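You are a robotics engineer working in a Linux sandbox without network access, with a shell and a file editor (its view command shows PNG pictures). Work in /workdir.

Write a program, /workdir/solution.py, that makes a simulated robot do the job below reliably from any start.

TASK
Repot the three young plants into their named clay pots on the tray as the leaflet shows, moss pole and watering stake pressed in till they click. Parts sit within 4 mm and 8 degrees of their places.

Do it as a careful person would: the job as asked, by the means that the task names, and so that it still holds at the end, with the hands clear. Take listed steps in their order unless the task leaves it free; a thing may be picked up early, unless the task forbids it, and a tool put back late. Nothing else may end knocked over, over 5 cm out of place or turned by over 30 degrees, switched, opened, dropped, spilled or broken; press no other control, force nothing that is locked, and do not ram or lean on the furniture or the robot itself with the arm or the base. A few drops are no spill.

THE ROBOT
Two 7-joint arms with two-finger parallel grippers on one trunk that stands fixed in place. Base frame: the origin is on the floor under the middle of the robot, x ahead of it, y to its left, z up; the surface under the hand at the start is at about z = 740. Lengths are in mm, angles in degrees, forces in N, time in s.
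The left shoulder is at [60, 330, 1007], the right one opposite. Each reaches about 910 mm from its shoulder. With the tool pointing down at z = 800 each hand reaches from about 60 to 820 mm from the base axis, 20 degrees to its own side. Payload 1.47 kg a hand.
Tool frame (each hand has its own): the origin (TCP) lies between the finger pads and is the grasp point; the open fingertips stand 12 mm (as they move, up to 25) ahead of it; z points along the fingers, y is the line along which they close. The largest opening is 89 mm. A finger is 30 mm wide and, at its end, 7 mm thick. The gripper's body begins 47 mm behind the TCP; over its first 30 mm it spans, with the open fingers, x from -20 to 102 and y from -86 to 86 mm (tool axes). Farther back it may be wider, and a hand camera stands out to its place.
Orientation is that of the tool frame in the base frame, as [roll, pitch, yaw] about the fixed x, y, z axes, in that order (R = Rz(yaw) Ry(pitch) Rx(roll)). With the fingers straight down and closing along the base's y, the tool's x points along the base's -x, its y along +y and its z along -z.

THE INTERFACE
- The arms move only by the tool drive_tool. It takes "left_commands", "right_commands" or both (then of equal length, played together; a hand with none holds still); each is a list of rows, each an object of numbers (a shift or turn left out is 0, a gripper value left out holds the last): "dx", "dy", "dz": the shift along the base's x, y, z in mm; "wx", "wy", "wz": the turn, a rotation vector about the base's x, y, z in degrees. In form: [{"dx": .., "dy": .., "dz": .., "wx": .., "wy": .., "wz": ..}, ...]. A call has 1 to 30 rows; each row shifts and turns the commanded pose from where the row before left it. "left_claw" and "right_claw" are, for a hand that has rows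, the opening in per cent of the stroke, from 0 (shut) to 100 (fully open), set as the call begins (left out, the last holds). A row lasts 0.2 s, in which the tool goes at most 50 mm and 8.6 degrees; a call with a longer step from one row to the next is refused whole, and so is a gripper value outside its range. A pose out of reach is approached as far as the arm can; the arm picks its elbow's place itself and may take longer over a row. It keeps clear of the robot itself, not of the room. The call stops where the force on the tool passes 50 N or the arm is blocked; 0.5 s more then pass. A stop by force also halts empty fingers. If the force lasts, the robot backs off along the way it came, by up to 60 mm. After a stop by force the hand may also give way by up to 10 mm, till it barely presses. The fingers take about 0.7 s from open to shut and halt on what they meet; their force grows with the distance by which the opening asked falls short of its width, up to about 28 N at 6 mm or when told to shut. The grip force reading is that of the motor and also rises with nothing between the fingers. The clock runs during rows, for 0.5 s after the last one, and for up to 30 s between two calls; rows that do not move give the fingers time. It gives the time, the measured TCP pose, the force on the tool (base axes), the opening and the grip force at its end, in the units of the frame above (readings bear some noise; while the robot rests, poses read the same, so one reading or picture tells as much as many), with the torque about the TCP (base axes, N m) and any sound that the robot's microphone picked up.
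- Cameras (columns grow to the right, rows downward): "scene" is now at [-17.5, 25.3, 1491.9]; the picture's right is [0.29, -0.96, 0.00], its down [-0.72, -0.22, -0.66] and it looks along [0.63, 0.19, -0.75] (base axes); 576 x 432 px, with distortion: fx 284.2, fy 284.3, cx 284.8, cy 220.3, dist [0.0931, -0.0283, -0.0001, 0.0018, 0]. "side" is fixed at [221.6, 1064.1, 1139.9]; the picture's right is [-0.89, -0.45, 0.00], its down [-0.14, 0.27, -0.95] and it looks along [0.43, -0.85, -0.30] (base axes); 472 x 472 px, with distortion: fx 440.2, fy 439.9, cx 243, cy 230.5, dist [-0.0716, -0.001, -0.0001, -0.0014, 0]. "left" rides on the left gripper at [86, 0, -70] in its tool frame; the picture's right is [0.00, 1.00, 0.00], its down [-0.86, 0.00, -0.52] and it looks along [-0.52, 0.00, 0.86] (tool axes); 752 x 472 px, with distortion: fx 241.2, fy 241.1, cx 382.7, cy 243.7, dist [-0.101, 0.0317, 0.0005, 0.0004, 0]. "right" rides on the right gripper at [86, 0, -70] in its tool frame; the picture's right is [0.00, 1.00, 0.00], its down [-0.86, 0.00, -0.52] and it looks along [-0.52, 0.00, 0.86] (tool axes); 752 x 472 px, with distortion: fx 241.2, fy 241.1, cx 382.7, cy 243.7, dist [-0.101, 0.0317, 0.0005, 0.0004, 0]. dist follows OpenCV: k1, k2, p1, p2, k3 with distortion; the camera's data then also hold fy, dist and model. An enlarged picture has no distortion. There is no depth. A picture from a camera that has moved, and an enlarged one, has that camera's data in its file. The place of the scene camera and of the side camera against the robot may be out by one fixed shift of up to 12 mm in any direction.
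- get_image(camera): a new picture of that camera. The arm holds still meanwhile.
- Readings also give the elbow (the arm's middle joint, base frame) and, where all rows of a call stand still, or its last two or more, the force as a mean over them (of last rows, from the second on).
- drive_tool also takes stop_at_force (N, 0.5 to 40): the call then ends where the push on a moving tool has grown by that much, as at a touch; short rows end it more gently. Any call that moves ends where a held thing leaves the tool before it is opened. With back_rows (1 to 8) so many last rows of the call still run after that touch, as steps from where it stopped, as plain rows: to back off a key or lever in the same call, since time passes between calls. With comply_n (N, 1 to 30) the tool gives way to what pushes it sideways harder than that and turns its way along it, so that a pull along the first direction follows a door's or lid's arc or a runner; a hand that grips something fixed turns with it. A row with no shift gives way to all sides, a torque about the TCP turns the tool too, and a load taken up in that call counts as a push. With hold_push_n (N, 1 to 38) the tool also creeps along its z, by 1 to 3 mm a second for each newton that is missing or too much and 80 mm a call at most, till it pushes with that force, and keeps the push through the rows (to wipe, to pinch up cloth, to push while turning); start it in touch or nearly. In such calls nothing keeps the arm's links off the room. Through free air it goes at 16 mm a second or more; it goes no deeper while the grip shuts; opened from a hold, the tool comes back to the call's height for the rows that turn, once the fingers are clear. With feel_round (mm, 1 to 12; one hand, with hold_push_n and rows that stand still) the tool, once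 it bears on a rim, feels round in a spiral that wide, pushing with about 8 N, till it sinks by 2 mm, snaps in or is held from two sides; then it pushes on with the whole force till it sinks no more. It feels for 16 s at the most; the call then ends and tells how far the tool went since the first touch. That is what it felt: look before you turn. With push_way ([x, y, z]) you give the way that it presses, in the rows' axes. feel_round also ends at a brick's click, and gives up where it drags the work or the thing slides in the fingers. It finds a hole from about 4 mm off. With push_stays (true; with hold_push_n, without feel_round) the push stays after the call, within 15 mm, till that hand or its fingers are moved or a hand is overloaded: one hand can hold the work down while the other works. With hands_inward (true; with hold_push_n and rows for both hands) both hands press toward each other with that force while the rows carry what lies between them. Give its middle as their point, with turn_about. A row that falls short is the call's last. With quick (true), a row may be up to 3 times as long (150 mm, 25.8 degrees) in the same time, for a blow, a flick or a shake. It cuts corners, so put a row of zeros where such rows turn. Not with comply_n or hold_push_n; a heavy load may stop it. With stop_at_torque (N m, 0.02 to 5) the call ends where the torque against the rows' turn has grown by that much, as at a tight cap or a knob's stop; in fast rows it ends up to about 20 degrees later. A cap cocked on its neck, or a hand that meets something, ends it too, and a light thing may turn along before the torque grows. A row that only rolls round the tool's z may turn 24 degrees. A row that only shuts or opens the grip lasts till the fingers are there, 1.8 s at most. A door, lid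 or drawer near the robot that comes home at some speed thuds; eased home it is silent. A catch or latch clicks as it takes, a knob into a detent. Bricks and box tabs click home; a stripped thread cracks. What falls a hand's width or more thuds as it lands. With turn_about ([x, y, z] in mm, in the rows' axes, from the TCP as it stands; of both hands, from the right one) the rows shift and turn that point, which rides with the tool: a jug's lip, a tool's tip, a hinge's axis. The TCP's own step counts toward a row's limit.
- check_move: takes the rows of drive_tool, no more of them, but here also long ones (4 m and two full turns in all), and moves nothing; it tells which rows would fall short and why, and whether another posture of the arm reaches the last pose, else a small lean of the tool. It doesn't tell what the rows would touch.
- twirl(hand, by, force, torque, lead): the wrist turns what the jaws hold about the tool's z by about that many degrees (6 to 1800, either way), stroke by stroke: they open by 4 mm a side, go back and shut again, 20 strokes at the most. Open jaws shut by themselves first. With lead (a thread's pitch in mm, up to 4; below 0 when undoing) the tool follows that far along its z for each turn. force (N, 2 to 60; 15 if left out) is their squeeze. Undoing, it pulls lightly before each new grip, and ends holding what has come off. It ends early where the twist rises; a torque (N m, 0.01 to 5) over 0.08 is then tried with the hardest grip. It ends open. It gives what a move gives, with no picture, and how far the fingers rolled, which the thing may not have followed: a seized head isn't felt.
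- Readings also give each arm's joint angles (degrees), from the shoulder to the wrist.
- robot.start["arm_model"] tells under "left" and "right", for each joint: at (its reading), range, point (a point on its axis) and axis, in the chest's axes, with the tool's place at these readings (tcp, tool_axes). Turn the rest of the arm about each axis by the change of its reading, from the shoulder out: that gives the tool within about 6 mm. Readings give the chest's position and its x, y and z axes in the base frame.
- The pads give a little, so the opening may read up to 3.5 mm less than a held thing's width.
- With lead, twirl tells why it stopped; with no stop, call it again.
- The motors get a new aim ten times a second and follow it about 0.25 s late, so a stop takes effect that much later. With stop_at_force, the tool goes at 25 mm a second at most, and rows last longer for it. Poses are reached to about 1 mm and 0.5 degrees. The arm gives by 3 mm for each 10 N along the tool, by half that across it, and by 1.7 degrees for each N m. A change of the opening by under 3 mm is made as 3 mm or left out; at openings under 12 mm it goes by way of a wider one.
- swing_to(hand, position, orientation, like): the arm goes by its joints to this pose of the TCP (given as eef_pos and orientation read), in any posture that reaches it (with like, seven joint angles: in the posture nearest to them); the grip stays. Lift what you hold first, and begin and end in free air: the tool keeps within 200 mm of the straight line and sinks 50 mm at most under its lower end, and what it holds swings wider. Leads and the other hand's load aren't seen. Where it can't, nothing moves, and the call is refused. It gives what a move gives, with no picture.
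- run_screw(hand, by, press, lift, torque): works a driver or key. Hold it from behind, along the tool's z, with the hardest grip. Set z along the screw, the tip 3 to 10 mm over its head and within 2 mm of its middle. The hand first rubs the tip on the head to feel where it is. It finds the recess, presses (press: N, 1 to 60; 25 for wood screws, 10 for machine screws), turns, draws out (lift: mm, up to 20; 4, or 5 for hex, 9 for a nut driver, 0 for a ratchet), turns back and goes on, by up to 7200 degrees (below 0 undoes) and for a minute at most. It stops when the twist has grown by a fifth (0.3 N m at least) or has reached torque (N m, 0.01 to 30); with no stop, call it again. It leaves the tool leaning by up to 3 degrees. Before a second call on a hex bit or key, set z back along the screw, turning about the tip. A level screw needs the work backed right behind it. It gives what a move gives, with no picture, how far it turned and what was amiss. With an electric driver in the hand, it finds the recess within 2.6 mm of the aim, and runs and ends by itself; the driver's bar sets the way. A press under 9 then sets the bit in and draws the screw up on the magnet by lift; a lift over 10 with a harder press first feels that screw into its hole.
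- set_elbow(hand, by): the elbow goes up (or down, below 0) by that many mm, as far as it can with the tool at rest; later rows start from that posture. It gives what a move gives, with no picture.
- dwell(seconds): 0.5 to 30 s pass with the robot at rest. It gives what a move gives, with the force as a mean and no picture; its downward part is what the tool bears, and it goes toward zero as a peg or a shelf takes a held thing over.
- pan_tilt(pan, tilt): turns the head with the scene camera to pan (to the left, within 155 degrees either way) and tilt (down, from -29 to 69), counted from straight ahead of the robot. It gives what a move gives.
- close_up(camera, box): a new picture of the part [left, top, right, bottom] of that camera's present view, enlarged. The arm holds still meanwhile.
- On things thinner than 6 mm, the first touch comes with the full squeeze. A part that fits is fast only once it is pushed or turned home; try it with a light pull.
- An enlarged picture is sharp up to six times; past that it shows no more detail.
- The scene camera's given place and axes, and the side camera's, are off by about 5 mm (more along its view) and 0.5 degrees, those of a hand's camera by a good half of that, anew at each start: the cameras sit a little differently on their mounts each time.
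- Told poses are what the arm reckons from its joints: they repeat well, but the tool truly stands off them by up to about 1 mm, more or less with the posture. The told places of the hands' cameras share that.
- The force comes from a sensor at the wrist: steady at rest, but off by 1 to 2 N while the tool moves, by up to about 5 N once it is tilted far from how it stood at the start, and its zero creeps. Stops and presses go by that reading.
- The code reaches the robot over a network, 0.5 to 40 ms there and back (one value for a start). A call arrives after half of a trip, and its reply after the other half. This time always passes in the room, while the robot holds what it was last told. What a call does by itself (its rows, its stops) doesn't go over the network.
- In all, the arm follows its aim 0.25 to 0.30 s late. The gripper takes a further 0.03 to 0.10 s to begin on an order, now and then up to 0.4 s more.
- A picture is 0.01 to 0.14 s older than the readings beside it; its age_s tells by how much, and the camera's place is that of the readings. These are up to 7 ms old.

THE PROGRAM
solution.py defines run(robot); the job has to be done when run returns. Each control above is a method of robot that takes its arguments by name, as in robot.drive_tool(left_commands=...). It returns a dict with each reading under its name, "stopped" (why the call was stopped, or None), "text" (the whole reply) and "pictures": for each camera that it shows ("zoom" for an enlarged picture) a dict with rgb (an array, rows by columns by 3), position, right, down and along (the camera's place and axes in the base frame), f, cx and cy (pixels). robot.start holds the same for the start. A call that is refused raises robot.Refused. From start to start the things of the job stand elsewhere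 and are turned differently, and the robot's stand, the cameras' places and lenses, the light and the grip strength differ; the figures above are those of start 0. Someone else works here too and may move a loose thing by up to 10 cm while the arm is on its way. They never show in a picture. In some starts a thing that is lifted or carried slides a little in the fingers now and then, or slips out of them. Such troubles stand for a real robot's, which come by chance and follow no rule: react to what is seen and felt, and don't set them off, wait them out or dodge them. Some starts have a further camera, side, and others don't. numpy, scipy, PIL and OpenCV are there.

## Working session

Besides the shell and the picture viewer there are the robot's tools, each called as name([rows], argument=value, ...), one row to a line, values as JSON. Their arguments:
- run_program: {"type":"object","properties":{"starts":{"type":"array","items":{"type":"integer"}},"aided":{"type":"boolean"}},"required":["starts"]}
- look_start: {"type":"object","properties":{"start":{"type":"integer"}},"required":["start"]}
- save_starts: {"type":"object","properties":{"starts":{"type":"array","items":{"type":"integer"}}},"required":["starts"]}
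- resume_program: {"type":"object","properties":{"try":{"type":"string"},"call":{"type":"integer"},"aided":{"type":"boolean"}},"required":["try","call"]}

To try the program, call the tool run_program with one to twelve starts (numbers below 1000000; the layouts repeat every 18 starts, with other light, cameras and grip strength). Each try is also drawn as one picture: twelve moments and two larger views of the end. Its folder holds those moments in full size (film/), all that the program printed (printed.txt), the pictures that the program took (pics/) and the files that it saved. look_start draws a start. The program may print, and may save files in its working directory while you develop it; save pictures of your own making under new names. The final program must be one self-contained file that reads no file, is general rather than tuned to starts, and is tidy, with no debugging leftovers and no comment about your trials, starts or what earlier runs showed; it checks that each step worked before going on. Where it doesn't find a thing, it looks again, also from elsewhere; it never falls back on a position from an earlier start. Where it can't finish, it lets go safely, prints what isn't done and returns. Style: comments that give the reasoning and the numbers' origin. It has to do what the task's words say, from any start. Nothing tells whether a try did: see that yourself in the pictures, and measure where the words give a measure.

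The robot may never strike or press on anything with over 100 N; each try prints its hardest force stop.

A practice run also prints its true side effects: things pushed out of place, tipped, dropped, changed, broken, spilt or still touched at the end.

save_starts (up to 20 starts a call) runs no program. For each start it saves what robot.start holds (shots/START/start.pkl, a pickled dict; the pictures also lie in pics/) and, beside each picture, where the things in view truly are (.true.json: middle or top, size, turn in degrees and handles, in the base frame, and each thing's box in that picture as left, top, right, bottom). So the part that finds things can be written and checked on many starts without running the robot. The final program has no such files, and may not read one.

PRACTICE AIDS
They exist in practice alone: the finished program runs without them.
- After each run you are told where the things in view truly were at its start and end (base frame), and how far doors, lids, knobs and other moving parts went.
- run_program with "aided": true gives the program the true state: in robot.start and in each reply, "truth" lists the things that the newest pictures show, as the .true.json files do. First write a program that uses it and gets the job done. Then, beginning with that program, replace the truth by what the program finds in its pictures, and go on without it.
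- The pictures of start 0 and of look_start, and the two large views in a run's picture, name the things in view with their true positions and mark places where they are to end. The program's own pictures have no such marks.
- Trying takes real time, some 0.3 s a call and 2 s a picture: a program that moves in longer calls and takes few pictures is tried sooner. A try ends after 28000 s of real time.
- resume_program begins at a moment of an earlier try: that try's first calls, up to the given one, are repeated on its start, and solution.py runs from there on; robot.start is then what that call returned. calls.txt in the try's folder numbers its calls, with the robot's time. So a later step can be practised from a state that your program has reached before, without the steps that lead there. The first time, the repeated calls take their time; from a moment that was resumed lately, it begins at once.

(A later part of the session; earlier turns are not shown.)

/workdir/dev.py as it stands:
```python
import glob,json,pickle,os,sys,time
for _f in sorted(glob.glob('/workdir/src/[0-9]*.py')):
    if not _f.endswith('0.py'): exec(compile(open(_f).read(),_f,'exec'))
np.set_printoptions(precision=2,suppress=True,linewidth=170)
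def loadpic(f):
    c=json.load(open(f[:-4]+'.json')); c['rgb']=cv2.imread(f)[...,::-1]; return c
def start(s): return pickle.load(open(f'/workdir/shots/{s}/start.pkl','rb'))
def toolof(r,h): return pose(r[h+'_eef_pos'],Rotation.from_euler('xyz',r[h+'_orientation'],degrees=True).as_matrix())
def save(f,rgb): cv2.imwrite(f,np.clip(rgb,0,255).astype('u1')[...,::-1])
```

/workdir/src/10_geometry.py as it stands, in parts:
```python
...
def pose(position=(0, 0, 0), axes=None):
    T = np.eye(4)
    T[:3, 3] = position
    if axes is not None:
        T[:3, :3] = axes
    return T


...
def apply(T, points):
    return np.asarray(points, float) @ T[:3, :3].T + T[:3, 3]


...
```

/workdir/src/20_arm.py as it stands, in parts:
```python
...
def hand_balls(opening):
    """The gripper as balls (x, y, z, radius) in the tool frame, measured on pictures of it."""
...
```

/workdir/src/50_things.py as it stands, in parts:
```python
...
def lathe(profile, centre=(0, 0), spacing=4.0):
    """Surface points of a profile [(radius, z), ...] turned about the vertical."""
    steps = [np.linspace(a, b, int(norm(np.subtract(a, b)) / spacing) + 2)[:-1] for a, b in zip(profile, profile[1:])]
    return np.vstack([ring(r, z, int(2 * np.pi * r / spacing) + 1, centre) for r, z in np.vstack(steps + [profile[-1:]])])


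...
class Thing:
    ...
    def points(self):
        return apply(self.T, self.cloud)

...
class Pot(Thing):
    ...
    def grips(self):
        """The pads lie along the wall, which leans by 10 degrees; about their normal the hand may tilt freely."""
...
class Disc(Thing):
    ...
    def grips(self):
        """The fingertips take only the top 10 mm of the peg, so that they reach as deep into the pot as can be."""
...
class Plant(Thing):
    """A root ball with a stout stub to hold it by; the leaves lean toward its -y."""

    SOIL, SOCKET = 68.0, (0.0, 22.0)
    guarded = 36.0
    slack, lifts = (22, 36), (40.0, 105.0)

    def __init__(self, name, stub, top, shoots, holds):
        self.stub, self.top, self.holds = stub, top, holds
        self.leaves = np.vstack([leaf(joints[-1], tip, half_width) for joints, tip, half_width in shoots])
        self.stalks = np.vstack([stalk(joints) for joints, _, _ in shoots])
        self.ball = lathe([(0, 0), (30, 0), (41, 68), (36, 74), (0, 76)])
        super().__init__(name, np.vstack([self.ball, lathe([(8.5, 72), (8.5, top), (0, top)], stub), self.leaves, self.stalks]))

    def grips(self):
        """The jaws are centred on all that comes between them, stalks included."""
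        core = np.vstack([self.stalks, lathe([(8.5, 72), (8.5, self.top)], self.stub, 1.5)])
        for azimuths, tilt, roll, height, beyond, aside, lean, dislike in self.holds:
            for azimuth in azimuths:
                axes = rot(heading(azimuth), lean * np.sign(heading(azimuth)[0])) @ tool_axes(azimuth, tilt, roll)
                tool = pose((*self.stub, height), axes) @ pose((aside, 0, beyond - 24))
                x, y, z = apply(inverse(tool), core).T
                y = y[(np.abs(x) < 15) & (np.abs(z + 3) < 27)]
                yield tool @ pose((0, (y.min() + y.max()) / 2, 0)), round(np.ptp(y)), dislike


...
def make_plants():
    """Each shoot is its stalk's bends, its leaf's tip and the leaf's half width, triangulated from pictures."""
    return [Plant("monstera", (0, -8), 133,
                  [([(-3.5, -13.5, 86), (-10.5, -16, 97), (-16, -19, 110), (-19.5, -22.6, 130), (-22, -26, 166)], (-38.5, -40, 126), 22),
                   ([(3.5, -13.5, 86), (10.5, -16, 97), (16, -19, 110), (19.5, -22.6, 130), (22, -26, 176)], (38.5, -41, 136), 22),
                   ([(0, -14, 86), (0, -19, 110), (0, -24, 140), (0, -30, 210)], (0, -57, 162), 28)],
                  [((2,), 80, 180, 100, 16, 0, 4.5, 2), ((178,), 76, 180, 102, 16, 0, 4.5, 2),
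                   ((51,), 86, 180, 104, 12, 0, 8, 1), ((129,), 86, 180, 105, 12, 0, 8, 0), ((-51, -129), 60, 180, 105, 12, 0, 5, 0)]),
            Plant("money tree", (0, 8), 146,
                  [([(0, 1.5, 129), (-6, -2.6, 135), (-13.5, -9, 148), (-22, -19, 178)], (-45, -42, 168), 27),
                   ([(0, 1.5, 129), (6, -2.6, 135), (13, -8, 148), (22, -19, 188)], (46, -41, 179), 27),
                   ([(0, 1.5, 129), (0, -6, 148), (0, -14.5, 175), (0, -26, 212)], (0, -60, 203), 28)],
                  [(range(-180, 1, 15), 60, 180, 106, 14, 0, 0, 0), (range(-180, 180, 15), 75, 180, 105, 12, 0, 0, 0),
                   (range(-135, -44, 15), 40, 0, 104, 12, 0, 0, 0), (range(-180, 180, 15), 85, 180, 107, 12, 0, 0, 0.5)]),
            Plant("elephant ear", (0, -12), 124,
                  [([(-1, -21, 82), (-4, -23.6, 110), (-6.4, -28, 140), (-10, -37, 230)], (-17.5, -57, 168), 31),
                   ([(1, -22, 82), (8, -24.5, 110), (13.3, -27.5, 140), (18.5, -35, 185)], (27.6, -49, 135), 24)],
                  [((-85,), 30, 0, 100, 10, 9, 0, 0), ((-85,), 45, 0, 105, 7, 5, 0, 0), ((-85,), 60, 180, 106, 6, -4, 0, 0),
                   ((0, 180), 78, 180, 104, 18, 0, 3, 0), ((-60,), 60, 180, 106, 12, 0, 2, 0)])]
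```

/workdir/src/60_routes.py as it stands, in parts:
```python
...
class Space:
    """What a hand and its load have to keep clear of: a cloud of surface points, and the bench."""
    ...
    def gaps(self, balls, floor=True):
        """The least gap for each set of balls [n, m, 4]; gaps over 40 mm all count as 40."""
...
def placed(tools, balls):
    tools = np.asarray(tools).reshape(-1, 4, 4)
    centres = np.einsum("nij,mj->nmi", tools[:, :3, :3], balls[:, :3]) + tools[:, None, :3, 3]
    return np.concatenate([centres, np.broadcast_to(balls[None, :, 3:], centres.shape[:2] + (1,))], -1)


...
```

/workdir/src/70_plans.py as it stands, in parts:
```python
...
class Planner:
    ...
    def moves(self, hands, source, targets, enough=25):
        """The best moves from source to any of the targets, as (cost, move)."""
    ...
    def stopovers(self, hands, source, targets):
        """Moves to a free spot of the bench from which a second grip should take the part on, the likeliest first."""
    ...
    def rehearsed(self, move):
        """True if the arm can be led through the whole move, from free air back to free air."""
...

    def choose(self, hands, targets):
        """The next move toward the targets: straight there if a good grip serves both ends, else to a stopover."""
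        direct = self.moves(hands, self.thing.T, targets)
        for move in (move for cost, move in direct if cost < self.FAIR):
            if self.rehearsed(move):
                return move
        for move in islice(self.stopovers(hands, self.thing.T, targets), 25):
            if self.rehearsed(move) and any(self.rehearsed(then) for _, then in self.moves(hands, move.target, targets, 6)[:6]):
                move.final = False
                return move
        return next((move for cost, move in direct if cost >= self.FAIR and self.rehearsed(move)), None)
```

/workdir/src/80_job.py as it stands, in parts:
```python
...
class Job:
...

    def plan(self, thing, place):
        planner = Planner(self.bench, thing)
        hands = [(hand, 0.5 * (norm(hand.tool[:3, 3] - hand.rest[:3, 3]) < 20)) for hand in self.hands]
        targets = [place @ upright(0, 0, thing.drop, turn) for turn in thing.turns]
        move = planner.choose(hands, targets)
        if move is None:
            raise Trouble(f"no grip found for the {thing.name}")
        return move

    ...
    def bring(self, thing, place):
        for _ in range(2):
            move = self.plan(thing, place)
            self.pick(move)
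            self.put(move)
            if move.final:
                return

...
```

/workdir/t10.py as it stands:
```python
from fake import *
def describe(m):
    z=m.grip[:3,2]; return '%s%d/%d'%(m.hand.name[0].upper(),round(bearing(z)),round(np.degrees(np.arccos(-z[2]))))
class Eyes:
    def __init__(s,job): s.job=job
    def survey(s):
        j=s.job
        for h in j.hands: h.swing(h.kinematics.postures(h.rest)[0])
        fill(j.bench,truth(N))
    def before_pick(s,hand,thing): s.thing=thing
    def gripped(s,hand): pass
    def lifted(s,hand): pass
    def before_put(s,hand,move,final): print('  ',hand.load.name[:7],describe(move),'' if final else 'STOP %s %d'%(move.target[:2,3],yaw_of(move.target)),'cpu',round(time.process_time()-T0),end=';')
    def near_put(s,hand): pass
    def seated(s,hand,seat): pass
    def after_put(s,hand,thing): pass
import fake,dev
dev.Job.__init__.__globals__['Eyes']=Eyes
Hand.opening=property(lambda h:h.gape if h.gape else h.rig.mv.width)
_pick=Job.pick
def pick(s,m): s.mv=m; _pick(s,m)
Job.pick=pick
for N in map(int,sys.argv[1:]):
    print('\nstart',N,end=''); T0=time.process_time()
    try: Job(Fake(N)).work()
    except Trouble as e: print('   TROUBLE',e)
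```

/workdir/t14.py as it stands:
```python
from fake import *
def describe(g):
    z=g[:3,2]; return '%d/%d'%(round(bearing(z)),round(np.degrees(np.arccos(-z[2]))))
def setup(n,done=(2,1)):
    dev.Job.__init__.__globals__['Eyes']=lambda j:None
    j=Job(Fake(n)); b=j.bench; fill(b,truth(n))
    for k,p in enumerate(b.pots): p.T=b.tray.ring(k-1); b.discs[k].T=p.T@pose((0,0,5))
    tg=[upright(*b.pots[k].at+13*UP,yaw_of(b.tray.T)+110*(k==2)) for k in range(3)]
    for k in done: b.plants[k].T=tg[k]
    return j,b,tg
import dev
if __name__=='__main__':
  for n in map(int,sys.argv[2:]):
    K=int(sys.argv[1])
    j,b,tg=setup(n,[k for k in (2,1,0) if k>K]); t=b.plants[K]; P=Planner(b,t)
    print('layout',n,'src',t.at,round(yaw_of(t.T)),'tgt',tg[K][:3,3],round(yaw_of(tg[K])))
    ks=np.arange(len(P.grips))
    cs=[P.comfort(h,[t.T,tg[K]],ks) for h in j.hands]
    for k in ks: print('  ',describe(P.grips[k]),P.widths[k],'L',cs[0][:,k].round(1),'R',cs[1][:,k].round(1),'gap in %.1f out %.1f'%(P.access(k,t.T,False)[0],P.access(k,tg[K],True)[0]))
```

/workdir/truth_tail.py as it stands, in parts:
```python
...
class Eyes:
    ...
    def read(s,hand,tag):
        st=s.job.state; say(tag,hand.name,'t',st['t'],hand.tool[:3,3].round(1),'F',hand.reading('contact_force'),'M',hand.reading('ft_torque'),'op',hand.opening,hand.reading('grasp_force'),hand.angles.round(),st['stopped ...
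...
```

```bash
cd /workdir && cat > t15.py <<'E'
from t14 import *
K=int(sys.argv[1]); n=int(sys.argv[2])
j,b,tg=setup(n,[k for k in (2,1,0) if k>K]); t=b.plants[K]; P=Planner(b,t)
for k in range(len(P.grips)):
  for T,nm,sl in((t.T,'src',(0,14,22)),(tg[K],'tgt',(0,14,22,36))):
    for s in sl:
        balls=placed(T@P.grips[k],hand_balls(P.widths[k]+s)); out=[]
        for th in b.things:
            if th is t: continue
            tr=cKDTree(th.points()); d=tr.query(balls[0,:,:3])[0]-balls[0,:,3]
            if d.min()<8: out.append('%s %.1f %s'%(th.name[:9],d.min(),hand_balls(P.widths[k]+s)[d.argmin()].round()))
        d=cKDTree(apply(T,t.cloud)).query(balls[0,:,:3])[0]-balls[0,:,3]
        print(describe(P.grips[k]),nm,s,'own %.1f'%d.min(),hand_balls(P.widths[k]+s)[d.argmin()].round(),out)
E
python3 t15.py 0 2; cat exp_tail.py e1.py t7.py
```

```text
3/80 src 0 own 0.6 [ 12. -15.   3.   4.] []
3/80 src 14 own 5.4 [  7.  27. -33.   8.] []
3/80 src 22 own 6.0 [  7.  30. -33.   8.] []
3/80 tgt 0 own 0.6 [ 12. -15.   3.   4.] ['terracott 1.9 [ -7.  24. -23.   8.]']
3/80 tgt 14 own 5.4 [  7.  27. -33.   8.] ['terracott 0.3 [ -7.  30. -24.   8.]']
3/80 tgt 22 own 6.0 [  7.  30. -33.   8.] ['terracott 0.4 [ -7.  34. -25.   8.]']
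3/80 tgt 36 own 7.8 [  7.  31. -42.   8.] ['terracott -0.7 [-12.  33. -12.   4.]']
177/76 src 0 own 0.4 [ 12. -15.  21.   4.] []
177/76 src 14 own 7.2 [ 12. -22.  20.   4.] []
177/76 src 22 own 8.8 [-12. -26.  19.   4.] []
177/76 tgt 0 own 0.4 [ 12. -15.  21.   4.] ['terracott 6.0 [ -7. -24. -23.   8.]', 'cream pot 2.6 [-38.  -8. -95.  13.]', 'money tre -37.4 [   0.   14. -135.   38.]']
177/76 tgt 14 own 7.2 [ 12. -22.  20.   4.] ['terracott 4.5 [ -7. -30. -24.   8.]', 'cream pot 2.6 [-38.  -8. -95.  13.]', 'money tre -37.4 [   0.   14. -135.   38.]']
177/76 tgt 22 own 8.8 [-12. -26.  19.   4.] ['terracott 4.6 [ -7. -34. -25.   8.]', 'cream pot 2.6 [-38.  -8. -95.  13.]', 'money tre -37.4 [   0.   14. -135.   38.]']
177/76 tgt 36 own 9.1 [ 15. -28. -57.  10.] ['terracott 2.2 [-12. -33.  -7.   4.]', 'cream pot 2.6 [-38.  -8. -95.  13.]', 'money tre -37.4 [   0.   14. -135.   38.]']
52/86 src 0 own 0.6 [ 12. -20.  -9.   4.] []
52/86 src 14 own 4.9 [  7. -27. -42.   8.] []
52/86 src 22 own 6.7 [  7. -30. -42.   8.] []
52/86 tgt 0 own 0.6 [ 12. -20.  -9.   4.] ['terracott -0.2 [ -7.  28. -23.   8.]']
52/86 tgt 14 own 4.9 [  7. -27. -42.   8.] ['terracott -0.2 [-12.  26. -16.   4.]']
52/86 tgt 22 own 6.7 [  7. -30. -42.   8.] ['terracott -1.8 [-12.  30. -17.   4.]']
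52/86 tgt 36 own 7.2 [ 15. -14. -57.  10.] ['terracott -2.2 [-12.  38.  -3.   4.]']
128/86 src 0 own 0.7 [ 12. -20.  14.   4.] []
128/86 src 14 own 7.3 [ 12. -26.  13.   4.] []
128/86 src 22 own 9.7 [ 15.  14. -57.  10.] []
128/86 tgt 0 own 0.7 [ 12. -20.  14.   4.] ['terracott 0.7 [ -7. -28. -23.   8.]']
128/86 tgt 14 own 7.3 [ 12. -26.  13.   4.] ['terracott 0.6 [-12. -26. -16.   4.]']
128/86 tgt 22 own 9.7 [ 15.  14. -57.  10.] ['terracott -0.8 [-12. -30. -17.   4.]']
128/86 tgt 36 own 9.7 [ 15.  14. -57.  10.] ['terracott -2.2 [-12. -38.   3.   4.]']
-48/60 src 0 own 0.6 [ 12. -20.   3.   4.] ['elephant  -32.1 [   0.    0. -193.   42.]', 'moss pole 1.6 [   0.    0. -250.   42.]']
-48/60 src 14 own 7.6 [ 12. -27.   1.   4.] ['elephant  -32.1 [   0.    0. -193.   42.]', 'moss pole 1.6 [   0.    0. -250.   42.]']
-48/60 src 22 own 9.2 [12. 31. -6.  4.] ['elephant  -32.1 [   0.    0. -193.   42.]', 'moss pole 1.6 [   0.    0. -250.   42.]']
-48/60 tgt 0 own 0.6 [ 12. -20.   3.   4.] []
-48/60 tgt 14 own 7.6 [ 12. -27.   1.   4.] ['terracott 7.8 [-12.  27.  18.   4.]']
-48/60 tgt 22 own 9.2 [12. 31. -6.  4.] ['terracott 4.2 [-12.  31.  17.   4.]']
-48/60 tgt 36 own 6.3 [12. 38. -3.  4.] ['terracott 0.1 [-12.  38.  14.   4.]']
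-132/60 src 0 own 0.6 [12. 20.  3.  4.] []
-132/60 src 14 own 7.6 [12. 27.  1.  4.] []
-132/60 src 22 own 11.4 [ 12. -31.   6.   4.] []
-132/60 tgt 0 own 0.6 [12. 20.  3.  4.] []
-132/60 tgt 14 own 7.6 [12. 27.  1.  4.] ['terracott 7.8 [-12. -27.  18.   4.]']
-132/60 tgt 22 own 11.4 [ 12. -31.   6.   4.] ['terracott 4.2 [-12. -31.  17.   4.]']
-132/60 tgt 36 own 14.9 [ 12. -38.  -3.   4.] ['terracott -0.3 [-12. -38.  14.   4.]']
def describe(g):
    z=g[:3,2]; return 'az %d tilt %d camup %d z %d'%(round(bearing(z)),round(np.degrees(np.arccos(-z[2]))),g[2,0]>0,g[2,3])
def tp(s,tr,thing):
    t=min([t for t in tr if all(w in t['name'] for w in thing.name.split())],key=lambda t:norm(np.array(t['centre'][:2])-thing.at[:2]))
    return upright(*t['centre'][:2],t['foot_top_z'][0],t['yaw'])@pose((0,9.2,0)),t['tilt']
def trial(job,hand,th,k,nextyaw=None,spot=None):
    e=job.eyes; pl=Planner(job.bench,th); tg=upright(*(th.at if spot is None else spot),yaw_of(th.T) if nextyaw is None else nextyaw)
    gi,wi=pl.access(k,th.T,False); go,wo=pl.access(k,tg,True); say('== ',th.name,k,describe(pl.grips[k]),'w',pl.widths[k],'gaps %.1f %.1f'%(gi,go),wi is not None and wi.round(),wo is not None and wo.round())
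    if wi is None or wo is None: return
    m=Move(hand,th,k,tg,wi,wo); d=next(Router(hand.kinematics,job.bench.space(),hand_balls(m.gape)).descents(m.pick_poses()),None)
    if d is None: say('  no descent'); return
    job.swing(hand,d[0]); hand.gape=m.gape; hand.follow(d[1],**hand.claw(m.gape))
    entry,grasp,lifted=m.pick_poses()
    def rep(tag,pic=False):
        tr=e.shot(tag,'scene',th,box) if pic else e.shot(tag,hand.name,th); T,tilt=tp(e,tr,th); D=inverse(th.T)@T
        say('  ',tag,'d',D[:3,3].round(1),'dyaw %.0f tilt %d'%(yaw_of(D),tilt),'op',hand.opening,'F',hand.reading('contact_force')); return T
    box=None
    t=hand.feel(grasp,4.0)
    if t: rep('TOUCH %s'%(hand.tool[:3,3]-grasp[:3,3])); hand.glide(entry); return
    hand.settle(grasp); rep('in')
    hand.set_claw(0); hand.load,hand.hold=th,inverse(hand.tool)@th.T
    hand.glide(lifted); rep('lifted')
    above,seat,out=m.put_poses()
    hand.follow(job.router(hand).carry(hand.angles,hand.tool,above,[seat]) or [Leg(hand.tool,above,True)],(32,7)); hand.glide(shifted(seat,15*UP)); t=hand.feel(shifted(seat,-4*UP),4.0,3.0); say('   seat',t,(hand.tool[:3,3]-seat[:3,3]).round(1))
    hand.load=None; hand.set_claw(m.release); rep('open'); t=hand.feel(hand.tool@pose(wo),4.0); th.T=rep('out touch=%s'%t)
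def run(robot):
    job=Job(robot); b=job.bench; e=job.eyes; L,R=job.hands
    try:
        e.survey()
        EXP(job,b,e,L,R)
    except Exception: traceback.print_exc(file=OUT); print(traceback.format_exc()[-300:])
    pickle.dump(dict(start=robot.start,data=LOG),open('data.pkl','wb')); OUT.close()
def EXP(job,b,e,L,R):
    th=b.plants[0]; S=(600,-245,740); b.pack.T=upright(697,-103,740,5)
    for k,y in ((3,-5),(0,30),(7,10),(5,-30),(3,-80),(2,-115),(4,-160),(1,-160)): trial(job,R,th,k,y,S)
from dev import *
rim=lathe([(46,75),(48.7,87),(53,88),(54.5,85),(54,70)],spacing=2.5)
def pinch(p,az,tilt,h,d,roll=180,ox=0):
    T=pose((*p.stub,h),tool_axes(az,tilt,roll))@pose((-ox,0,d-24))
    core=np.vstack([p.stalks,lathe([(8.5,72),(8.5,p.top)],p.stub,1.5)]); l=apply(inverse(T),core); l=l[(abs(l[:,0])<15)&(l[:,2]<24)&(l[:,2]>-30)]
    return T@pose((0,(l[:,1].max()+l[:,1].min())/2,0)),np.ptp(l[:,1])
if __name__=='__main__':
  P=make_plants()
  for p,fam in ((P[0],[(0,(16,22)),(180,(16,22)),(51,(12,)),(129,(12,)),(90,(-2,4)),(-51,(12,26))]),(P[2],[(0,(18,)),(180,(18,)),(90,(4,10))])):
    L=Space([p.leaves],-1000); B=Space([p.ball],-1000); Rm=Space([rim],-1000); print(p.name,'h: width leaf/leafopen/ball/rim')
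    for az,ds in fam:
      for d in ds:
        for tilt in ((60,68,75,82,88) if p is P[0] else (30,45,60,75)):
            row=[]
            for h in (96,100,104,108):
                T,w=pinch(p,az,tilt,h,d); b=placed(T,hand_balls(round(w))); o=placed(T,hand_balls(round(w)+20))
                row.append('%d: w%2.0f %2.0f/%2.0f/%2.0f/%2.0f'%(h,w,L.gaps(b)[0],L.gaps(o)[0],B.gaps(b)[0],min(Rm.gaps(b)[0],Rm.gaps(o)[0])))
            print(az,'d',d,'tilt',tilt,' | '.join(row))
```

```bash
cd /workdir && cat > t16.py <<'E'
from dev import *
rim=lathe([(46,75),(48.7,87),(53,88),(54.5,85),(54,70)],spacing=2.0)
P=make_plants()[0]; Own=Space([P.cloud],-1000); Rm=Space([rim],-1000)
for az,lean in ((51,8),(129,8),(2,4.5),(-51,5)):
  res=[]
  for tilt in ((76,80,83,86,89,92) if az>0 else (50,55,60)):
   for h in (102,104,106,108,110,112):
    for d in (8,12,16,20):
      P.holds=[((az,),tilt,180,h,d,0,lean,0)]; T,w,_=next(P.grips())
      row=[]
      for s in (0,22,28,36):
        b=placed(T,hand_balls(w+s)); path=placed([T@pose((0,0,-z)) for z in (0,8,16,24,32,45,60)],hand_balls(w+s))
        row.append((Own.gaps(path).min() if s else 9,Rm.gaps(path).min()))
      row=np.array(row); res.append((min(row[:3].min(0)),tilt,h,d,w,row.T.round(1).tolist()))
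  print('az',az)
  for r in sorted(res,reverse=True)[:10]: print('  %.1f'%r[0],r[1:])
E
python3 t16.py
```

```text
az 51
  3.9 (89, 112, 12, 34, [[9.0, 4.5, 6.2, 7.8], [5.5, 4.3, 3.9, 3.2]])
  3.8 (89, 112, 8, 34, [[9.0, 5.0, 7.1, 9.9], [6.0, 4.3, 3.8, 3.2]])
  3.4 (86, 112, 8, 34, [[9.0, 3.4, 5.6, 8.5], [7.9, 5.7, 5.0, 3.9]])
  3.2 (86, 110, 12, 33, [[9.0, 3.5, 5.2, 6.8], [5.4, 3.8, 3.2, 2.0]])
  3.2 (86, 110, 8, 33, [[9.0, 4.5, 6.6, 9.4], [6.1, 3.9, 3.2, 2.1]])
  2.8 (86, 112, 12, 34, [[9.0, 2.8, 4.6, 6.7], [7.4, 5.7, 5.0, 3.8]])
  2.8 (83, 110, 8, 33, [[9.0, 2.8, 5.1, 8.0], [7.9, 5.1, 4.1, 2.3]])
  2.7 (80, 108, 8, 33, [[9.0, 2.7, 5.0, 7.4], [7.7, 4.2, 2.9, 0.7]])
  2.7 (89, 112, 16, 34, [[9.0, 2.7, 3.7, 4.3], [4.8, 4.3, 3.8, 3.2]])
  2.6 (92, 112, 12, 34, [[9.0, 6.1, 7.8, 8.8], [3.6, 2.9, 2.6, 2.3]])
az 129
  5.7 (83, 112, 8, 34, [[9.0, 6.8, 6.2, 4.6], [9.7, 6.9, 5.7, 4.1]])
  5.4 (83, 112, 12, 34, [[9.0, 5.4, 5.4, 4.4], [9.2, 6.9, 5.6, 3.8]])
  5.0 (86, 112, 12, 34, [[9.0, 6.9, 6.1, 4.6], [7.4, 5.7, 5.0, 3.8]])
  5.0 (86, 112, 8, 34, [[9.0, 8.1, 6.2, 4.6], [7.9, 5.7, 5.0, 3.9]])
  4.9 (80, 112, 8, 34, [[9.0, 4.9, 5.8, 4.6], [11.4, 7.5, 5.7, 4.3]])
  4.2 (80, 110, 8, 34, [[9.0, 6.0, 7.4, 6.4], [9.5, 5.8, 4.2, 2.4]])
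  4.1 (83, 110, 8, 33, [[9.0, 7.8, 7.9, 6.6], [7.8, 5.1, 4.1, 2.3]])
  4.1 (83, 110, 12, 33, [[9.0, 5.6, 5.6, 5.6], [7.3, 5.1, 4.1, 2.0]])
  4.1 (80, 110, 12, 34, [[9.0, 4.2, 4.2, 4.2], [9.2, 5.8, 4.1, 1.9]])
  3.9 (89, 112, 12, 34, [[9.0, 8.1, 6.1, 4.9], [5.5, 4.3, 3.9, 3.2]])
az 2
  3.3 (92, 110, 8, 24, [[9.0, 3.7, 4.2, 6.4], [3.7, 3.4, 3.3, 3.1]])
  3.3 (92, 110, 12, 24, [[9.0, 3.7, 4.2, 6.4], [3.6, 3.4, 3.3, 3.1]])
  3.2 (92, 110, 16, 24, [[9.0, 3.7, 4.2, 6.4], [3.6, 3.2, 3.3, 3.2]])
  3.2 (89, 108, 8, 24, [[9.0, 3.7, 4.2, 6.4], [3.7, 3.5, 3.2, 2.8]])
  3.2 (89, 108, 12, 24, [[9.0, 3.7, 4.2, 6.4], [3.8, 3.5, 3.2, 2.8]])
  3.1 (86, 106, 12, 23, [[9.0, 3.5, 4.0, 6.0], [4.1, 3.5, 3.1, 2.5]])
  3.1 (86, 106, 8, 23, [[9.0, 3.5, 4.0, 6.0], [3.8, 3.6, 3.1, 2.5]])
  3.1 (89, 108, 16, 24, [[9.0, 3.7, 4.4, 6.7], [3.7, 3.1, 3.2, 2.7]])
  3.0 (83, 104, 12, 23, [[9.0, 3.5, 4.0, 5.9], [4.0, 3.5, 3.0, 2.0]])
  2.9 (83, 104, 8, 23, [[9.0, 3.4, 4.0, 6.0], [3.9, 3.5, 2.9, 2.0]])
az -51
  5.1 (60, 108, 8, 33, [[9.0, 6.8, 5.3, 3.5], [15.6, 6.6, 5.1, 4.5]])
  3.9 (55, 106, 8, 33, [[9.0, 6.6, 5.5, 4.0], [15.3, 5.6, 3.9, 3.1]])
  3.8 (55, 108, 8, 34, [[9.0, 5.0, 3.8, 2.4], [15.4, 6.7, 5.4, 5.0]])
  3.7 (50, 106, 8, 33, [[9.0, 4.4, 3.7, 2.8], [15.4, 6.0, 4.4, 3.9]])
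  3.6 (60, 106, 8, 33, [[9.0, 8.4, 6.8, 5.2], [15.3, 5.5, 3.6, 2.6]])
  3.5 (55, 108, 12, 34, [[9.0, 5.0, 3.8, 2.3], [14.4, 5.1, 3.5, 2.9]])
  3.4 (60, 110, 8, 34, [[9.0, 5.0, 3.4, 1.6], [15.6, 7.6, 6.6, 6.2]])
  3.4 (60, 110, 12, 34, [[9.0, 5.0, 3.4, 1.6], [14.4, 6.0, 4.8, 4.3]])
  3.4 (60, 108, 12, 33, [[9.0, 6.8, 5.3, 3.4], [14.5, 5.2, 3.4, 2.5]])
  2.9 (50, 104, 8, 33, [[9.0, 3.7, 3.7, 3.7], [14.6, 4.9, 2.9, 1.9]])
```

```bash
cd /workdir && python3 - <<'E'
import re
p='src/50_things.py'; s=open(p).read()
s=s.replace("""[((2,), 80, 180, 100, 16, 0, 4.5, 2), ((178,), 76, 180, 102, 16, 0, 4.5, 2),
                   ((51,), 86, 180, 104, 12, 0, 8, 1), ((129,), 86, 180, 105, 12, 0, 8, 0), ((-51, -129), 60, 180, 105, 12, 0, 5, 0)]""",
"""[((2,), 84, 180, 105, 14, 0, 4.5, 2), ((178,), 80, 180, 106, 14, 0, 4.5, 2),
                   ((51,), 87, 180, 111, 11, 0, 7, 1), ((129,), 84, 180, 111, 11, 0, 7, 0), ((-51, -129), 60, 180, 108, 10, 0, 5, 0)]""")
s=s.replace("slack, lifts = (22, 36), (40.0, 105.0)","slack, lifts = (22, 30), (40.0, 105.0)")
open(p,'w').write(s)
E
python3 t14.py 0 0 2 3 6 7 11; python3 t14.py 1 1 16 | awk '/layout/ || !/L \[inf inf\] R \[inf inf\]/'
```

```text
layout 0 src [ 792.38 -131.11  748.  ] -15 tgt [724. 366. 757.] -90
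   2/84 24 L [inf 7.7] R [inf inf] gap in -1.0 out 3.0
   177/80 24 L [inf 0.5] R [inf inf] gap in -1.0 out -1.0
   51/87 34 L [inf  1.] R [inf inf] gap in 4.5 out 4.2
   128/84 34 L [inf 0.6] R [inf inf] gap in -1.0 out 2.6
   -48/60 33 L [inf inf] R [inf inf] gap in -1.0 out -1.0
   -132/60 33 L [inf inf] R [inf inf] gap in -1.0 out -1.0
layout 2 src [811.2  -91.84 748.  ] 5 tgt [707. 341. 757.] -90
   2/84 24 L [4.3 1.1] R [inf inf] gap in -1.0 out 3.0
   177/80 24 L [inf 0.5] R [inf inf] gap in -1.0 out -1.0
   51/87 34 L [inf 1.1] R [0.2 inf] gap in 4.5 out 4.2
   128/84 34 L [inf 0.7] R [inf inf] gap in -1.0 out 2.6
   -48/60 33 L [inf inf] R [inf inf] gap in -1.0 out -1.0
   -132/60 33 L [inf inf] R [inf inf] gap in -1.0 out -1.0
layout 3 src [ 748.48 -222.81  748.  ] -3 tgt [741.07 234.81 757.  ] -93
   2/84 24 L [inf 2.6] R [inf inf] gap in -1.0 out 3.0
   177/80 24 L [inf inf] R [inf inf] gap in -1.0 out -1.0
   51/87 34 L [inf 0.6] R [0.1 inf] gap in 4.5 out 4.2
   128/84 34 L [inf 0.2] R [inf 3.6] gap in -1.0 out 2.6
   -48/60 33 L [inf inf] R [inf inf] gap in -1.0 out -1.0
   -132/60 33 L [inf inf] R [inf inf] gap in -1.0 out -1.0
layout 6 src [ 681.04 -162.85  748.  ] 6 tgt [708. 268. 757.] -90
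   2/84 24 L [1.3 0.9] R [inf inf] gap in -1.0 out 3.0
   177/80 24 L [inf inf] R [inf inf] gap in -1.0 out -1.0
   51/87 34 L [inf 0.4] R [0.1 inf] gap in 4.5 out 4.2
   128/84 34 L [inf  1.] R [inf 3.1] gap in -1.0 out 2.6
   -48/60 33 L [ 0. inf] R [0.2 inf] gap in -1.0 out -1.0
   -132/60 33 L [inf inf] R [inf inf] gap in -1.0 out -1.0
layout 7 src [ 828.93 -202.04  748.  ] 13 tgt [731.36 229.98 757.  ] -91
   2/84 24 L [inf 0.6] R [inf inf] gap in -1.0 out 3.0
   177/80 24 L [inf inf] R [inf inf] gap in -1.0 out -1.0
   51/87 34 L [inf 0.3] R [2.6 inf] gap in -1.0 out 4.2
   128/84 34 L [inf 0.8] R [inf 1.7] gap in -1.0 out 2.6
   -48/60 33 L [inf inf] R [0.7 inf] gap in -1.0 out -1.0
   -132/60 33 L [inf inf] R [inf inf] gap in -1.0 out -1.0
layout 11 src [ 791.64 -223.82  748.  ] -4 tgt [736.71 206.92 757.  ] -92
   2/84 24 L [inf 1.8] R [inf inf] gap in -1.0 out 3.0
   177/80 24 L [inf inf] R [inf inf] gap in -1.0 out -1.0
   51/87 34 L [inf 0.2] R [0.3 inf] gap in 4.5 out 4.2
   128/84 34 L [inf 0.7] R [inf 0.7] gap in -1.0 out 2.6
   -48/60 33 L [inf inf] R [inf inf] gap in -1.0 out -1.0
   -132/60 33 L [inf inf] R [inf inf] gap in -1.0 out -1.0
layout 1 src [ 688.26 -275.6   748.  ] 24 tgt [728.  67. 757.] -89
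   -60/60 17 L [inf inf] R [0.3 inf] gap in 11.0 out -1.0
   -45/60 17 L [1.5 inf] R [ 0. inf] gap in 11.1 out -1.0
   -30/60 17 L [4.7 inf] R [ 0. inf] gap in 11.1 out 11.7
   -15/60 17 L [inf inf] R [ 0. inf] gap in 10.6 out 10.6
   0/60 17 L [inf 0.4] R [ 0. inf] gap in 5.2 out 5.2
   -45/75 17 L [ 1. inf] R [0.2 inf] gap in 11.1 out -1.0
   -30/75 17 L [3.4 inf] R [0.2 inf] gap in 11.1 out -1.0
   -15/75 17 L [inf inf] R [0.3 inf] gap in 7.3 out -1.0
   0/75 17 L [inf 0.7] R [0.1 inf] gap in 11.2 out 4.6
   15/75 17 L [inf 1.6] R [0.2 inf] gap in 11.0 out -1.0
   30/75 17 L [inf 0.2] R [0.1 inf] gap in 7.3 out -1.0
   45/75 17 L [inf  0.] R [0.8 inf] gap in -1.0 out 4.1
   60/75 17 L [inf  0.] R [0.3 2.3] gap in -1.0 out -1.0
   75/75 17 L [inf  0.] R [inf 1.4] gap in -1.0 out -1.0
   90/75 17 L [inf  0.] R [inf 0.3] gap in -1.0 out -1.0
   105/75 17 L [inf 0.3] R [inf 0.1] gap in -1.0 out -1.0
   120/75 17 L [inf 1.8] R [inf inf] gap in -1.0 out -1.0
   -120/40 17 L [inf inf] R [1.8 inf] gap in -1.0 out -1.0
   -105/40 17 L [inf inf] R [ 0. inf] gap in 8.2 out -1.0
   -90/40 17 L [inf inf] R [0.1 inf] gap in 11.0 out -1.0
   -75/40 17 L [inf inf] R [ 0. inf] gap in 7.0 out -1.0
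   -60/40 17 L [inf inf] R [ 0. inf] gap in 11.0 out -1.0
   -45/40 17 L [inf inf] R [ 0. inf] gap in 3.6 out 3.6
   -180/85 17 L [inf inf] R [inf 2.2] gap in -1.0 out -1.0
   -60/85 17 L [inf inf] R [0.6 inf] gap in -1.0 out -1.0
   -45/85 17 L [0.8 inf] R [0.6 inf] gap in 11.1 out -1.0
   -30/85 17 L [2.9 inf] R [1.3 inf] gap in -1.0 out -1.0
   -15/85 17 L [inf inf] R [ 2. inf] gap in -1.0 out -1.0
   0/85 17 L [inf 1.9] R [0.8 inf] gap in -1.0 out -1.0
   15/85 17 L [inf 1.1] R [inf inf] gap in -1.0 out -1.0
   30/85 17 L [inf 0.2] R [0.7 inf] gap in -1.0 out -1.0
   45/85 17 L [inf  0.] R [inf inf] gap in -1.0 out -1.0
   60/85 17 L [inf 0.2] R [inf 2.1] gap in -1.0 out 5.0
   75/85 17 L [inf 0.2] R [inf 0.6] gap in -1.0 out 4.4
   90/85 17 L [inf 0.1] R [inf 0.2] gap in -1.0 out 4.2
   105/85 17 L [inf inf] R [inf 0.1] gap in -1.0 out 4.4
   165/85 17 L [inf inf] R [inf 0.6] gap in -1.0 out -1.0
layout 16 src [ 654.4  -230.94  748.  ] 10 tgt [726.  90. 757.] -89
   -105/60 17 L [2.1 inf] R [2.7 inf] gap in -1.0 out -1.0
   -90/60 17 L [0.7 inf] R [0.1 inf] gap in -1.0 out -1.0
   -75/60 17 L [0.2 inf] R [ 0. inf] gap in -1.0 out -1.0
   -60/60 17 L [0.1 inf] R [ 0. inf] gap in -1.0 out -1.0
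   -45/60 17 L [ 0. inf] R [0.4 inf] gap in -1.0 out -1.0
   -30/60 17 L [0.3 inf] R [ 0. inf] gap in 2.0 out 12.0
   -15/60 17 L [0.8 inf] R [ 0. inf] gap in 10.6 out 10.6
   0/60 17 L [2.5 0.5] R [ 0. inf] gap in 5.2 out 5.2
   -105/75 17 L [2.4 inf] R [inf inf] gap in -1.0 out -1.0
   -90/75 17 L [1.3 inf] R [0.3 inf] gap in -1.0 out -1.0
   -75/75 17 L [0.1 inf] R [0.6 inf] gap in -1.0 out -1.0
   -60/75 17 L [ 0. inf] R [0.6 inf] gap in -1.0 out -1.0
   -45/75 17 L [0.1 inf] R [0.3 inf] gap in -1.0 out -1.0
   -30/75 17 L [0.2 inf] R [0.3 inf] gap in 1.4 out -1.0
   -15/75 17 L [1.2 inf] R [0.3 inf] gap in 7.3 out -1.0
   0/75 17 L [2.7 0.8] R [0.7 inf] gap in 11.2 out 4.6
   15/75 17 L [inf 1.6] R [0.3 inf] gap in 11.0 out -1.0
   30/75 17 L [inf 0.4] R [0.2 inf] gap in 7.3 out -1.0
   45/75 17 L [inf  0.] R [0.3 inf] gap in 4.1 out 4.1
   60/75 17 L [inf  0.] R [inf 3.5] gap in -1.0 out -1.0
   75/75 17 L [inf  0.] R [0.6 1.1] gap in -1.0 out -1.0
   90/75 17 L [inf 0.1] R [0.2 0.2] gap in -1.0 out -1.0
   105/75 17 L [inf 0.1] R [inf  0.] gap in -1.0 out -1.0
   120/75 17 L [inf 0.6] R [inf inf] gap in -1.0 out -1.0
   135/75 17 L [inf 1.1] R [inf inf] gap in -1.0 out -1.0
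   -105/40 17 L [inf inf] R [0.5 inf] gap in -1.0 out -1.0
   -90/40 17 L [1.5 inf] R [0.1 inf] gap in -1.0 out -1.0
   -75/40 17 L [0.2 inf] R [ 0. inf] gap in -1.0 out -1.0
   -60/40 17 L [0.7 inf] R [0.1 inf] gap in -1.0 out -1.0
   -45/40 17 L [0.5 inf] R [ 0. inf] gap in -1.0 out 3.6
   -180/85 17 L [inf inf] R [inf 4.9] gap in -1.0 out -1.0
   -105/85 17 L [ 2. inf] R [inf inf] gap in -1.0 out -1.0
   -90/85 17 L [0.3 inf] R [0.5 inf] gap in -1.0 out -1.0
   -75/85 17 L [0.4 inf] R [0.9 inf] gap in -1.0 out -1.0
   -60/85 17 L [0.1 inf] R [0.9 inf] gap in -1.0 out -1.0
   -45/85 17 L [0.1 inf] R [0.8 inf] gap in -1.0 out -1.0
   -30/85 17 L [0.3 inf] R [0.7 inf] gap in -1.0 out -1.0
   -15/85 17 L [0.4 inf] R [1.3 inf] gap in -1.0 out -1.0
   0/85 17 L [2.2 1.2] R [2.9 inf] gap in -1.0 out -1.0
   15/85 17 L [inf 1.2] R [1.3 inf] gap in -1.0 out -1.0
   30/85 17 L [inf 0.2] R [0.7 inf] gap in -1.0 out -1.0
   45/85 17 L [inf 0.1] R [0.8 inf] gap in 11.1 out -1.0
   60/85 17 L [inf 0.2] R [0.9 5.7] gap in -1.0 out 5.0
   75/85 17 L [inf 0.3] R [0.9 0.4] gap in -1.0 out 4.4
   90/85 17 L [inf 0.2] R [0.5 0.1] gap in -1.0 out 4.2
   105/85 17 L [inf 0.2] R [inf 0.1] gap in -1.0 out 4.4
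   120/85 17 L [inf 0.7] R [inf inf] gap in -1.0 out 5.0
```

```bash
cd /workdir && python3 - <<'E'
p='src/70_plans.py'; s=open(p).read()
old=s[s.index("    def choose(self, hands, targets):"):]
new='''    def choose(self, hands, targets, patient):
        """The next move toward the targets: straight there if a good grip serves both ends, else to a stopover.
        Once the part has had a stopover (patient is False), any grip that does it will do."""
        direct = self.moves(hands, self.thing.T, targets)
        fair = self.FAIR if patient else np.inf
        for move in (move for cost, move in direct if cost < fair):
            if self.rehearsed(move):
                return move
        best = next(((cost, move) for cost, move in direct if cost >= fair and self.rehearsed(move)), (np.inf, None))
        for tried, move in enumerate(islice(self.stopovers(hands, self.thing.T, targets), 25)):
            # The longer the search has lasted, the more it settles for.
            if best[0] < self.FAIR + 2 * tried:
                break
            onward = [(cost, then) for cost, then in self.moves(hands, move.target, targets, 6)[:6] if cost < best[0] - 2]
            if onward and self.rehearsed(move):
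                move.final = False
                best = next(((cost, move) for cost, then in onward if self.rehearsed(then)), best)
        return best[1]
'''
s=s.replace(old,new); open(p,'w').write(s)
p='src/80_job.py'; s=open(p).read()
s=s.replace("def plan(self, thing, place):","def plan(self, thing, place, patient):").replace("planner.choose(hands, targets)","planner.choose(hands, targets, patient)").replace("""        for _ in range(2):
            move = self.plan(thing, place)""","""        for count in range(3):
            move = self.plan(thing, place, count == 0)""")
open(p,'w').write(s)
E
(OMP_NUM_THREADS=1 timeout 560 python3 -u t10.py 0 1 2 3 4 5 6 7 8 > o1 2>&1 & OMP_NUM_THREADS=1 timeout 560 python3 -u t10.py 9 10 11 12 13 14 15 16 17 > o2 2>&1; wait); cat o1 o2 | sed 's/terraco.*slate p/../; s/drain d/d/g'| grep .
```

```text
start 0   .. L135/10  cpu 8;   d L-90/0  cpu 11;   d L30/8  cpu 13;   d L0/8  cpu 16;   elephan L-85/60  cpu 17;   money t L-15/60 STOP [ 420. -250.] -59 cpu 29;   money t L0/60  cpu 31;   TROUBLE no grip found for the monstera
start 1   .. R165/10  cpu 11;   d L0/8  cpu 13;   d L0/16  cpu 16;   d R90/16  cpu 18;   elephan R-59/60  cpu 20;   money t R-60/40 STOP [ 420. -110.] -40 cpu 24;   money t R-105/40 STOP [ 420. -250.] -59 cpu 33;   money t L0/60  cpu 35;   TROUBLE no grip found for the monstera
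start 2   .. L60/10  cpu 14;   d L120/0  cpu 16;   d L-60/0  cpu 18;   d L180/8  cpu 20;   elephan L-59/60  cpu 21;   money t L-15/60 STOP [560. 310.] -40 cpu 43;   money t L0/75  cpu 46;   TROUBLE no grip found for the monstera
start 3   .. L45/10  cpu 10;   d L0/8  cpu 12;   d L90/16  cpu 15;   d R120/16  cpu 17;   elephan R-59/60  cpu 18;   money t R0/75 STOP [560.  30.] -40 cpu 40;   money t L0/75  cpu 44;   TROUBLE no grip found for the monstera
start 4   .. L30/10  cpu 10;   d L0/8  cpu 13;   d L-30/8  cpu 16;   d L0/16  cpu 18;   elephan L-59/60  cpu 20;   money t L-90/40 STOP [560. 100.] -40 cpu 25;   money t L0/60  cpu 28;   TROUBLE no grip found for the monstera
start 5   .. L60/10  cpu 11;   d L90/0  cpu 13;   d L0/8  cpu 16;   d L0/8  cpu 19;   elephan L-85/60  cpu 19;   money t L-15/60 STOP [ 490. -180.] -59 cpu 33;   money t L0/75  cpu 35;   TROUBLE no grip found for the monstera
start 6   .. L-135/10  cpu 10;   d L120/0  cpu 13;   d L30/8  cpu 15;   TROUBLE no grip found for the disc
start 7   .. L-135/10  cpu 13;   d L180/8  cpu 15;   d L-30/8  cpu 17;   d R150/16  cpu 21;   elephan R-59/60  cpu 24;   money t R-60/40 STOP [ 420. -250.] -59 cpu 28;   money t L0/60  cpu 30;   TROUBLE no grip found for the monstera
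start 8   .. L30/10  cpu 9;   d L0/8  cpu 12;   d L-150/8  cpu 13;   d L90/16  cpu 16;   elephan L1/78 STOP [490.  30.] 0 cpu 17;   elephan L-59/60  cpu 18;   money t L0/60  cpu 19;   TROUBLE no grip found for the monstera
start 9   .. L-75/10  cpu 9;   d L180/8  cpu 11;   d L0/8  cpu 13;   d L-90/16  cpu 16;   elephan L-59/60  cpu 17;   money t L-30/60 STOP [620. 450.] -59 cpu 23;   money t L120/85  cpu 24;   TROUBLE no grip found for the monstera
start 10   .. L135/10  cpu 10;   d L90/0  cpu 12;   d L180/8  cpu 14;   d L-60/8  cpu 17;   elephan L1/78 STOP [ 560. -180.] 0 cpu 18;   elephan L-59/60  cpu 20;   money t L15/75 STOP [ 620. -180.] -40 cpu 24;   money t L0/60  cpu 26;   TROUBLE no grip found for the monstera
start 11   .. L60/10  cpu 9;   d L180/8  cpu 11;   d L180/16  cpu 14;   d R0/16  cpu 17;   elephan L1/78 STOP [560.  30.] 0 cpu 19;   elephan L-59/60  cpu 20;   money t R0/75 STOP [490.  30.] -59 cpu 35;   money t L0/75  cpu 38;   TROUBLE no grip found for the monstera
start 12   .. L90/10  cpu 10;   d L90/0  cpu 12;   d L30/8  cpu 14;   d L-30/16  cpu 17;   elephan L-59/60  cpu 18;   money t L-15/60 STOP [ 420. -250.] -59 cpu 22;   money t L0/60  cpu 24;   TROUBLE no grip found for the monstera
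start 13   .. L-135/10  cpu 12;   d L180/8  cpu 14;   d L180/8  cpu 16;   d L90/16  cpu 18;   elephan L-59/60  cpu 19;   money t R0/75 STOP [490. 100.] -40 cpu 32;   money t L105/85  cpu 33;   TROUBLE no grip found for the monstera
start 14   .. L-60/10  cpu 9;   d L0/8  cpu 11;   d L0/8  cpu 14;   d L-60/8  cpu 16;   elephan L-85/60  cpu 18;   money t L-105/40 STOP [490. 170.] -40 cpu 21;   money t L45/75  cpu 22;   TROUBLE no grip found for the monstera
start 15   .. L-45/10  cpu 10;   d L0/8  cpu 12;   d L180/8  cpu 13;   d L150/8  cpu 17;   elephan L1/78 STOP [ 560. -180.] 0 cpu 18;   elephan L-59/60  cpu 19;   money t L0/60  cpu 21;   TROUBLE no grip found for the monstera
start 16   .. L60/10  cpu 10;   d L-150/8  cpu 13;   d L150/8  cpu 14;   d R-120/16  cpu 17;   elephan R-59/60  cpu 18;   money t R-15/60 STOP [ 420. -110.] -40 cpu 22;   money t R-105/40 STOP [420. -40.] -80 cpu 32;   money t L0/75  cpu 35;   TROUBLE no grip found for the monstera
start 17   .. L60/10  cpu 10;   d L30/8  cpu 12;   d L-120/16  cpu 15;   d R0/16  cpu 17;   elephan L-59/60  cpu 18;   money t L-75/40 STOP [560. 170.] -40 cpu 23;   money t L0/60  cpu 26;   TROUBLE no grip found for the monstera
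```

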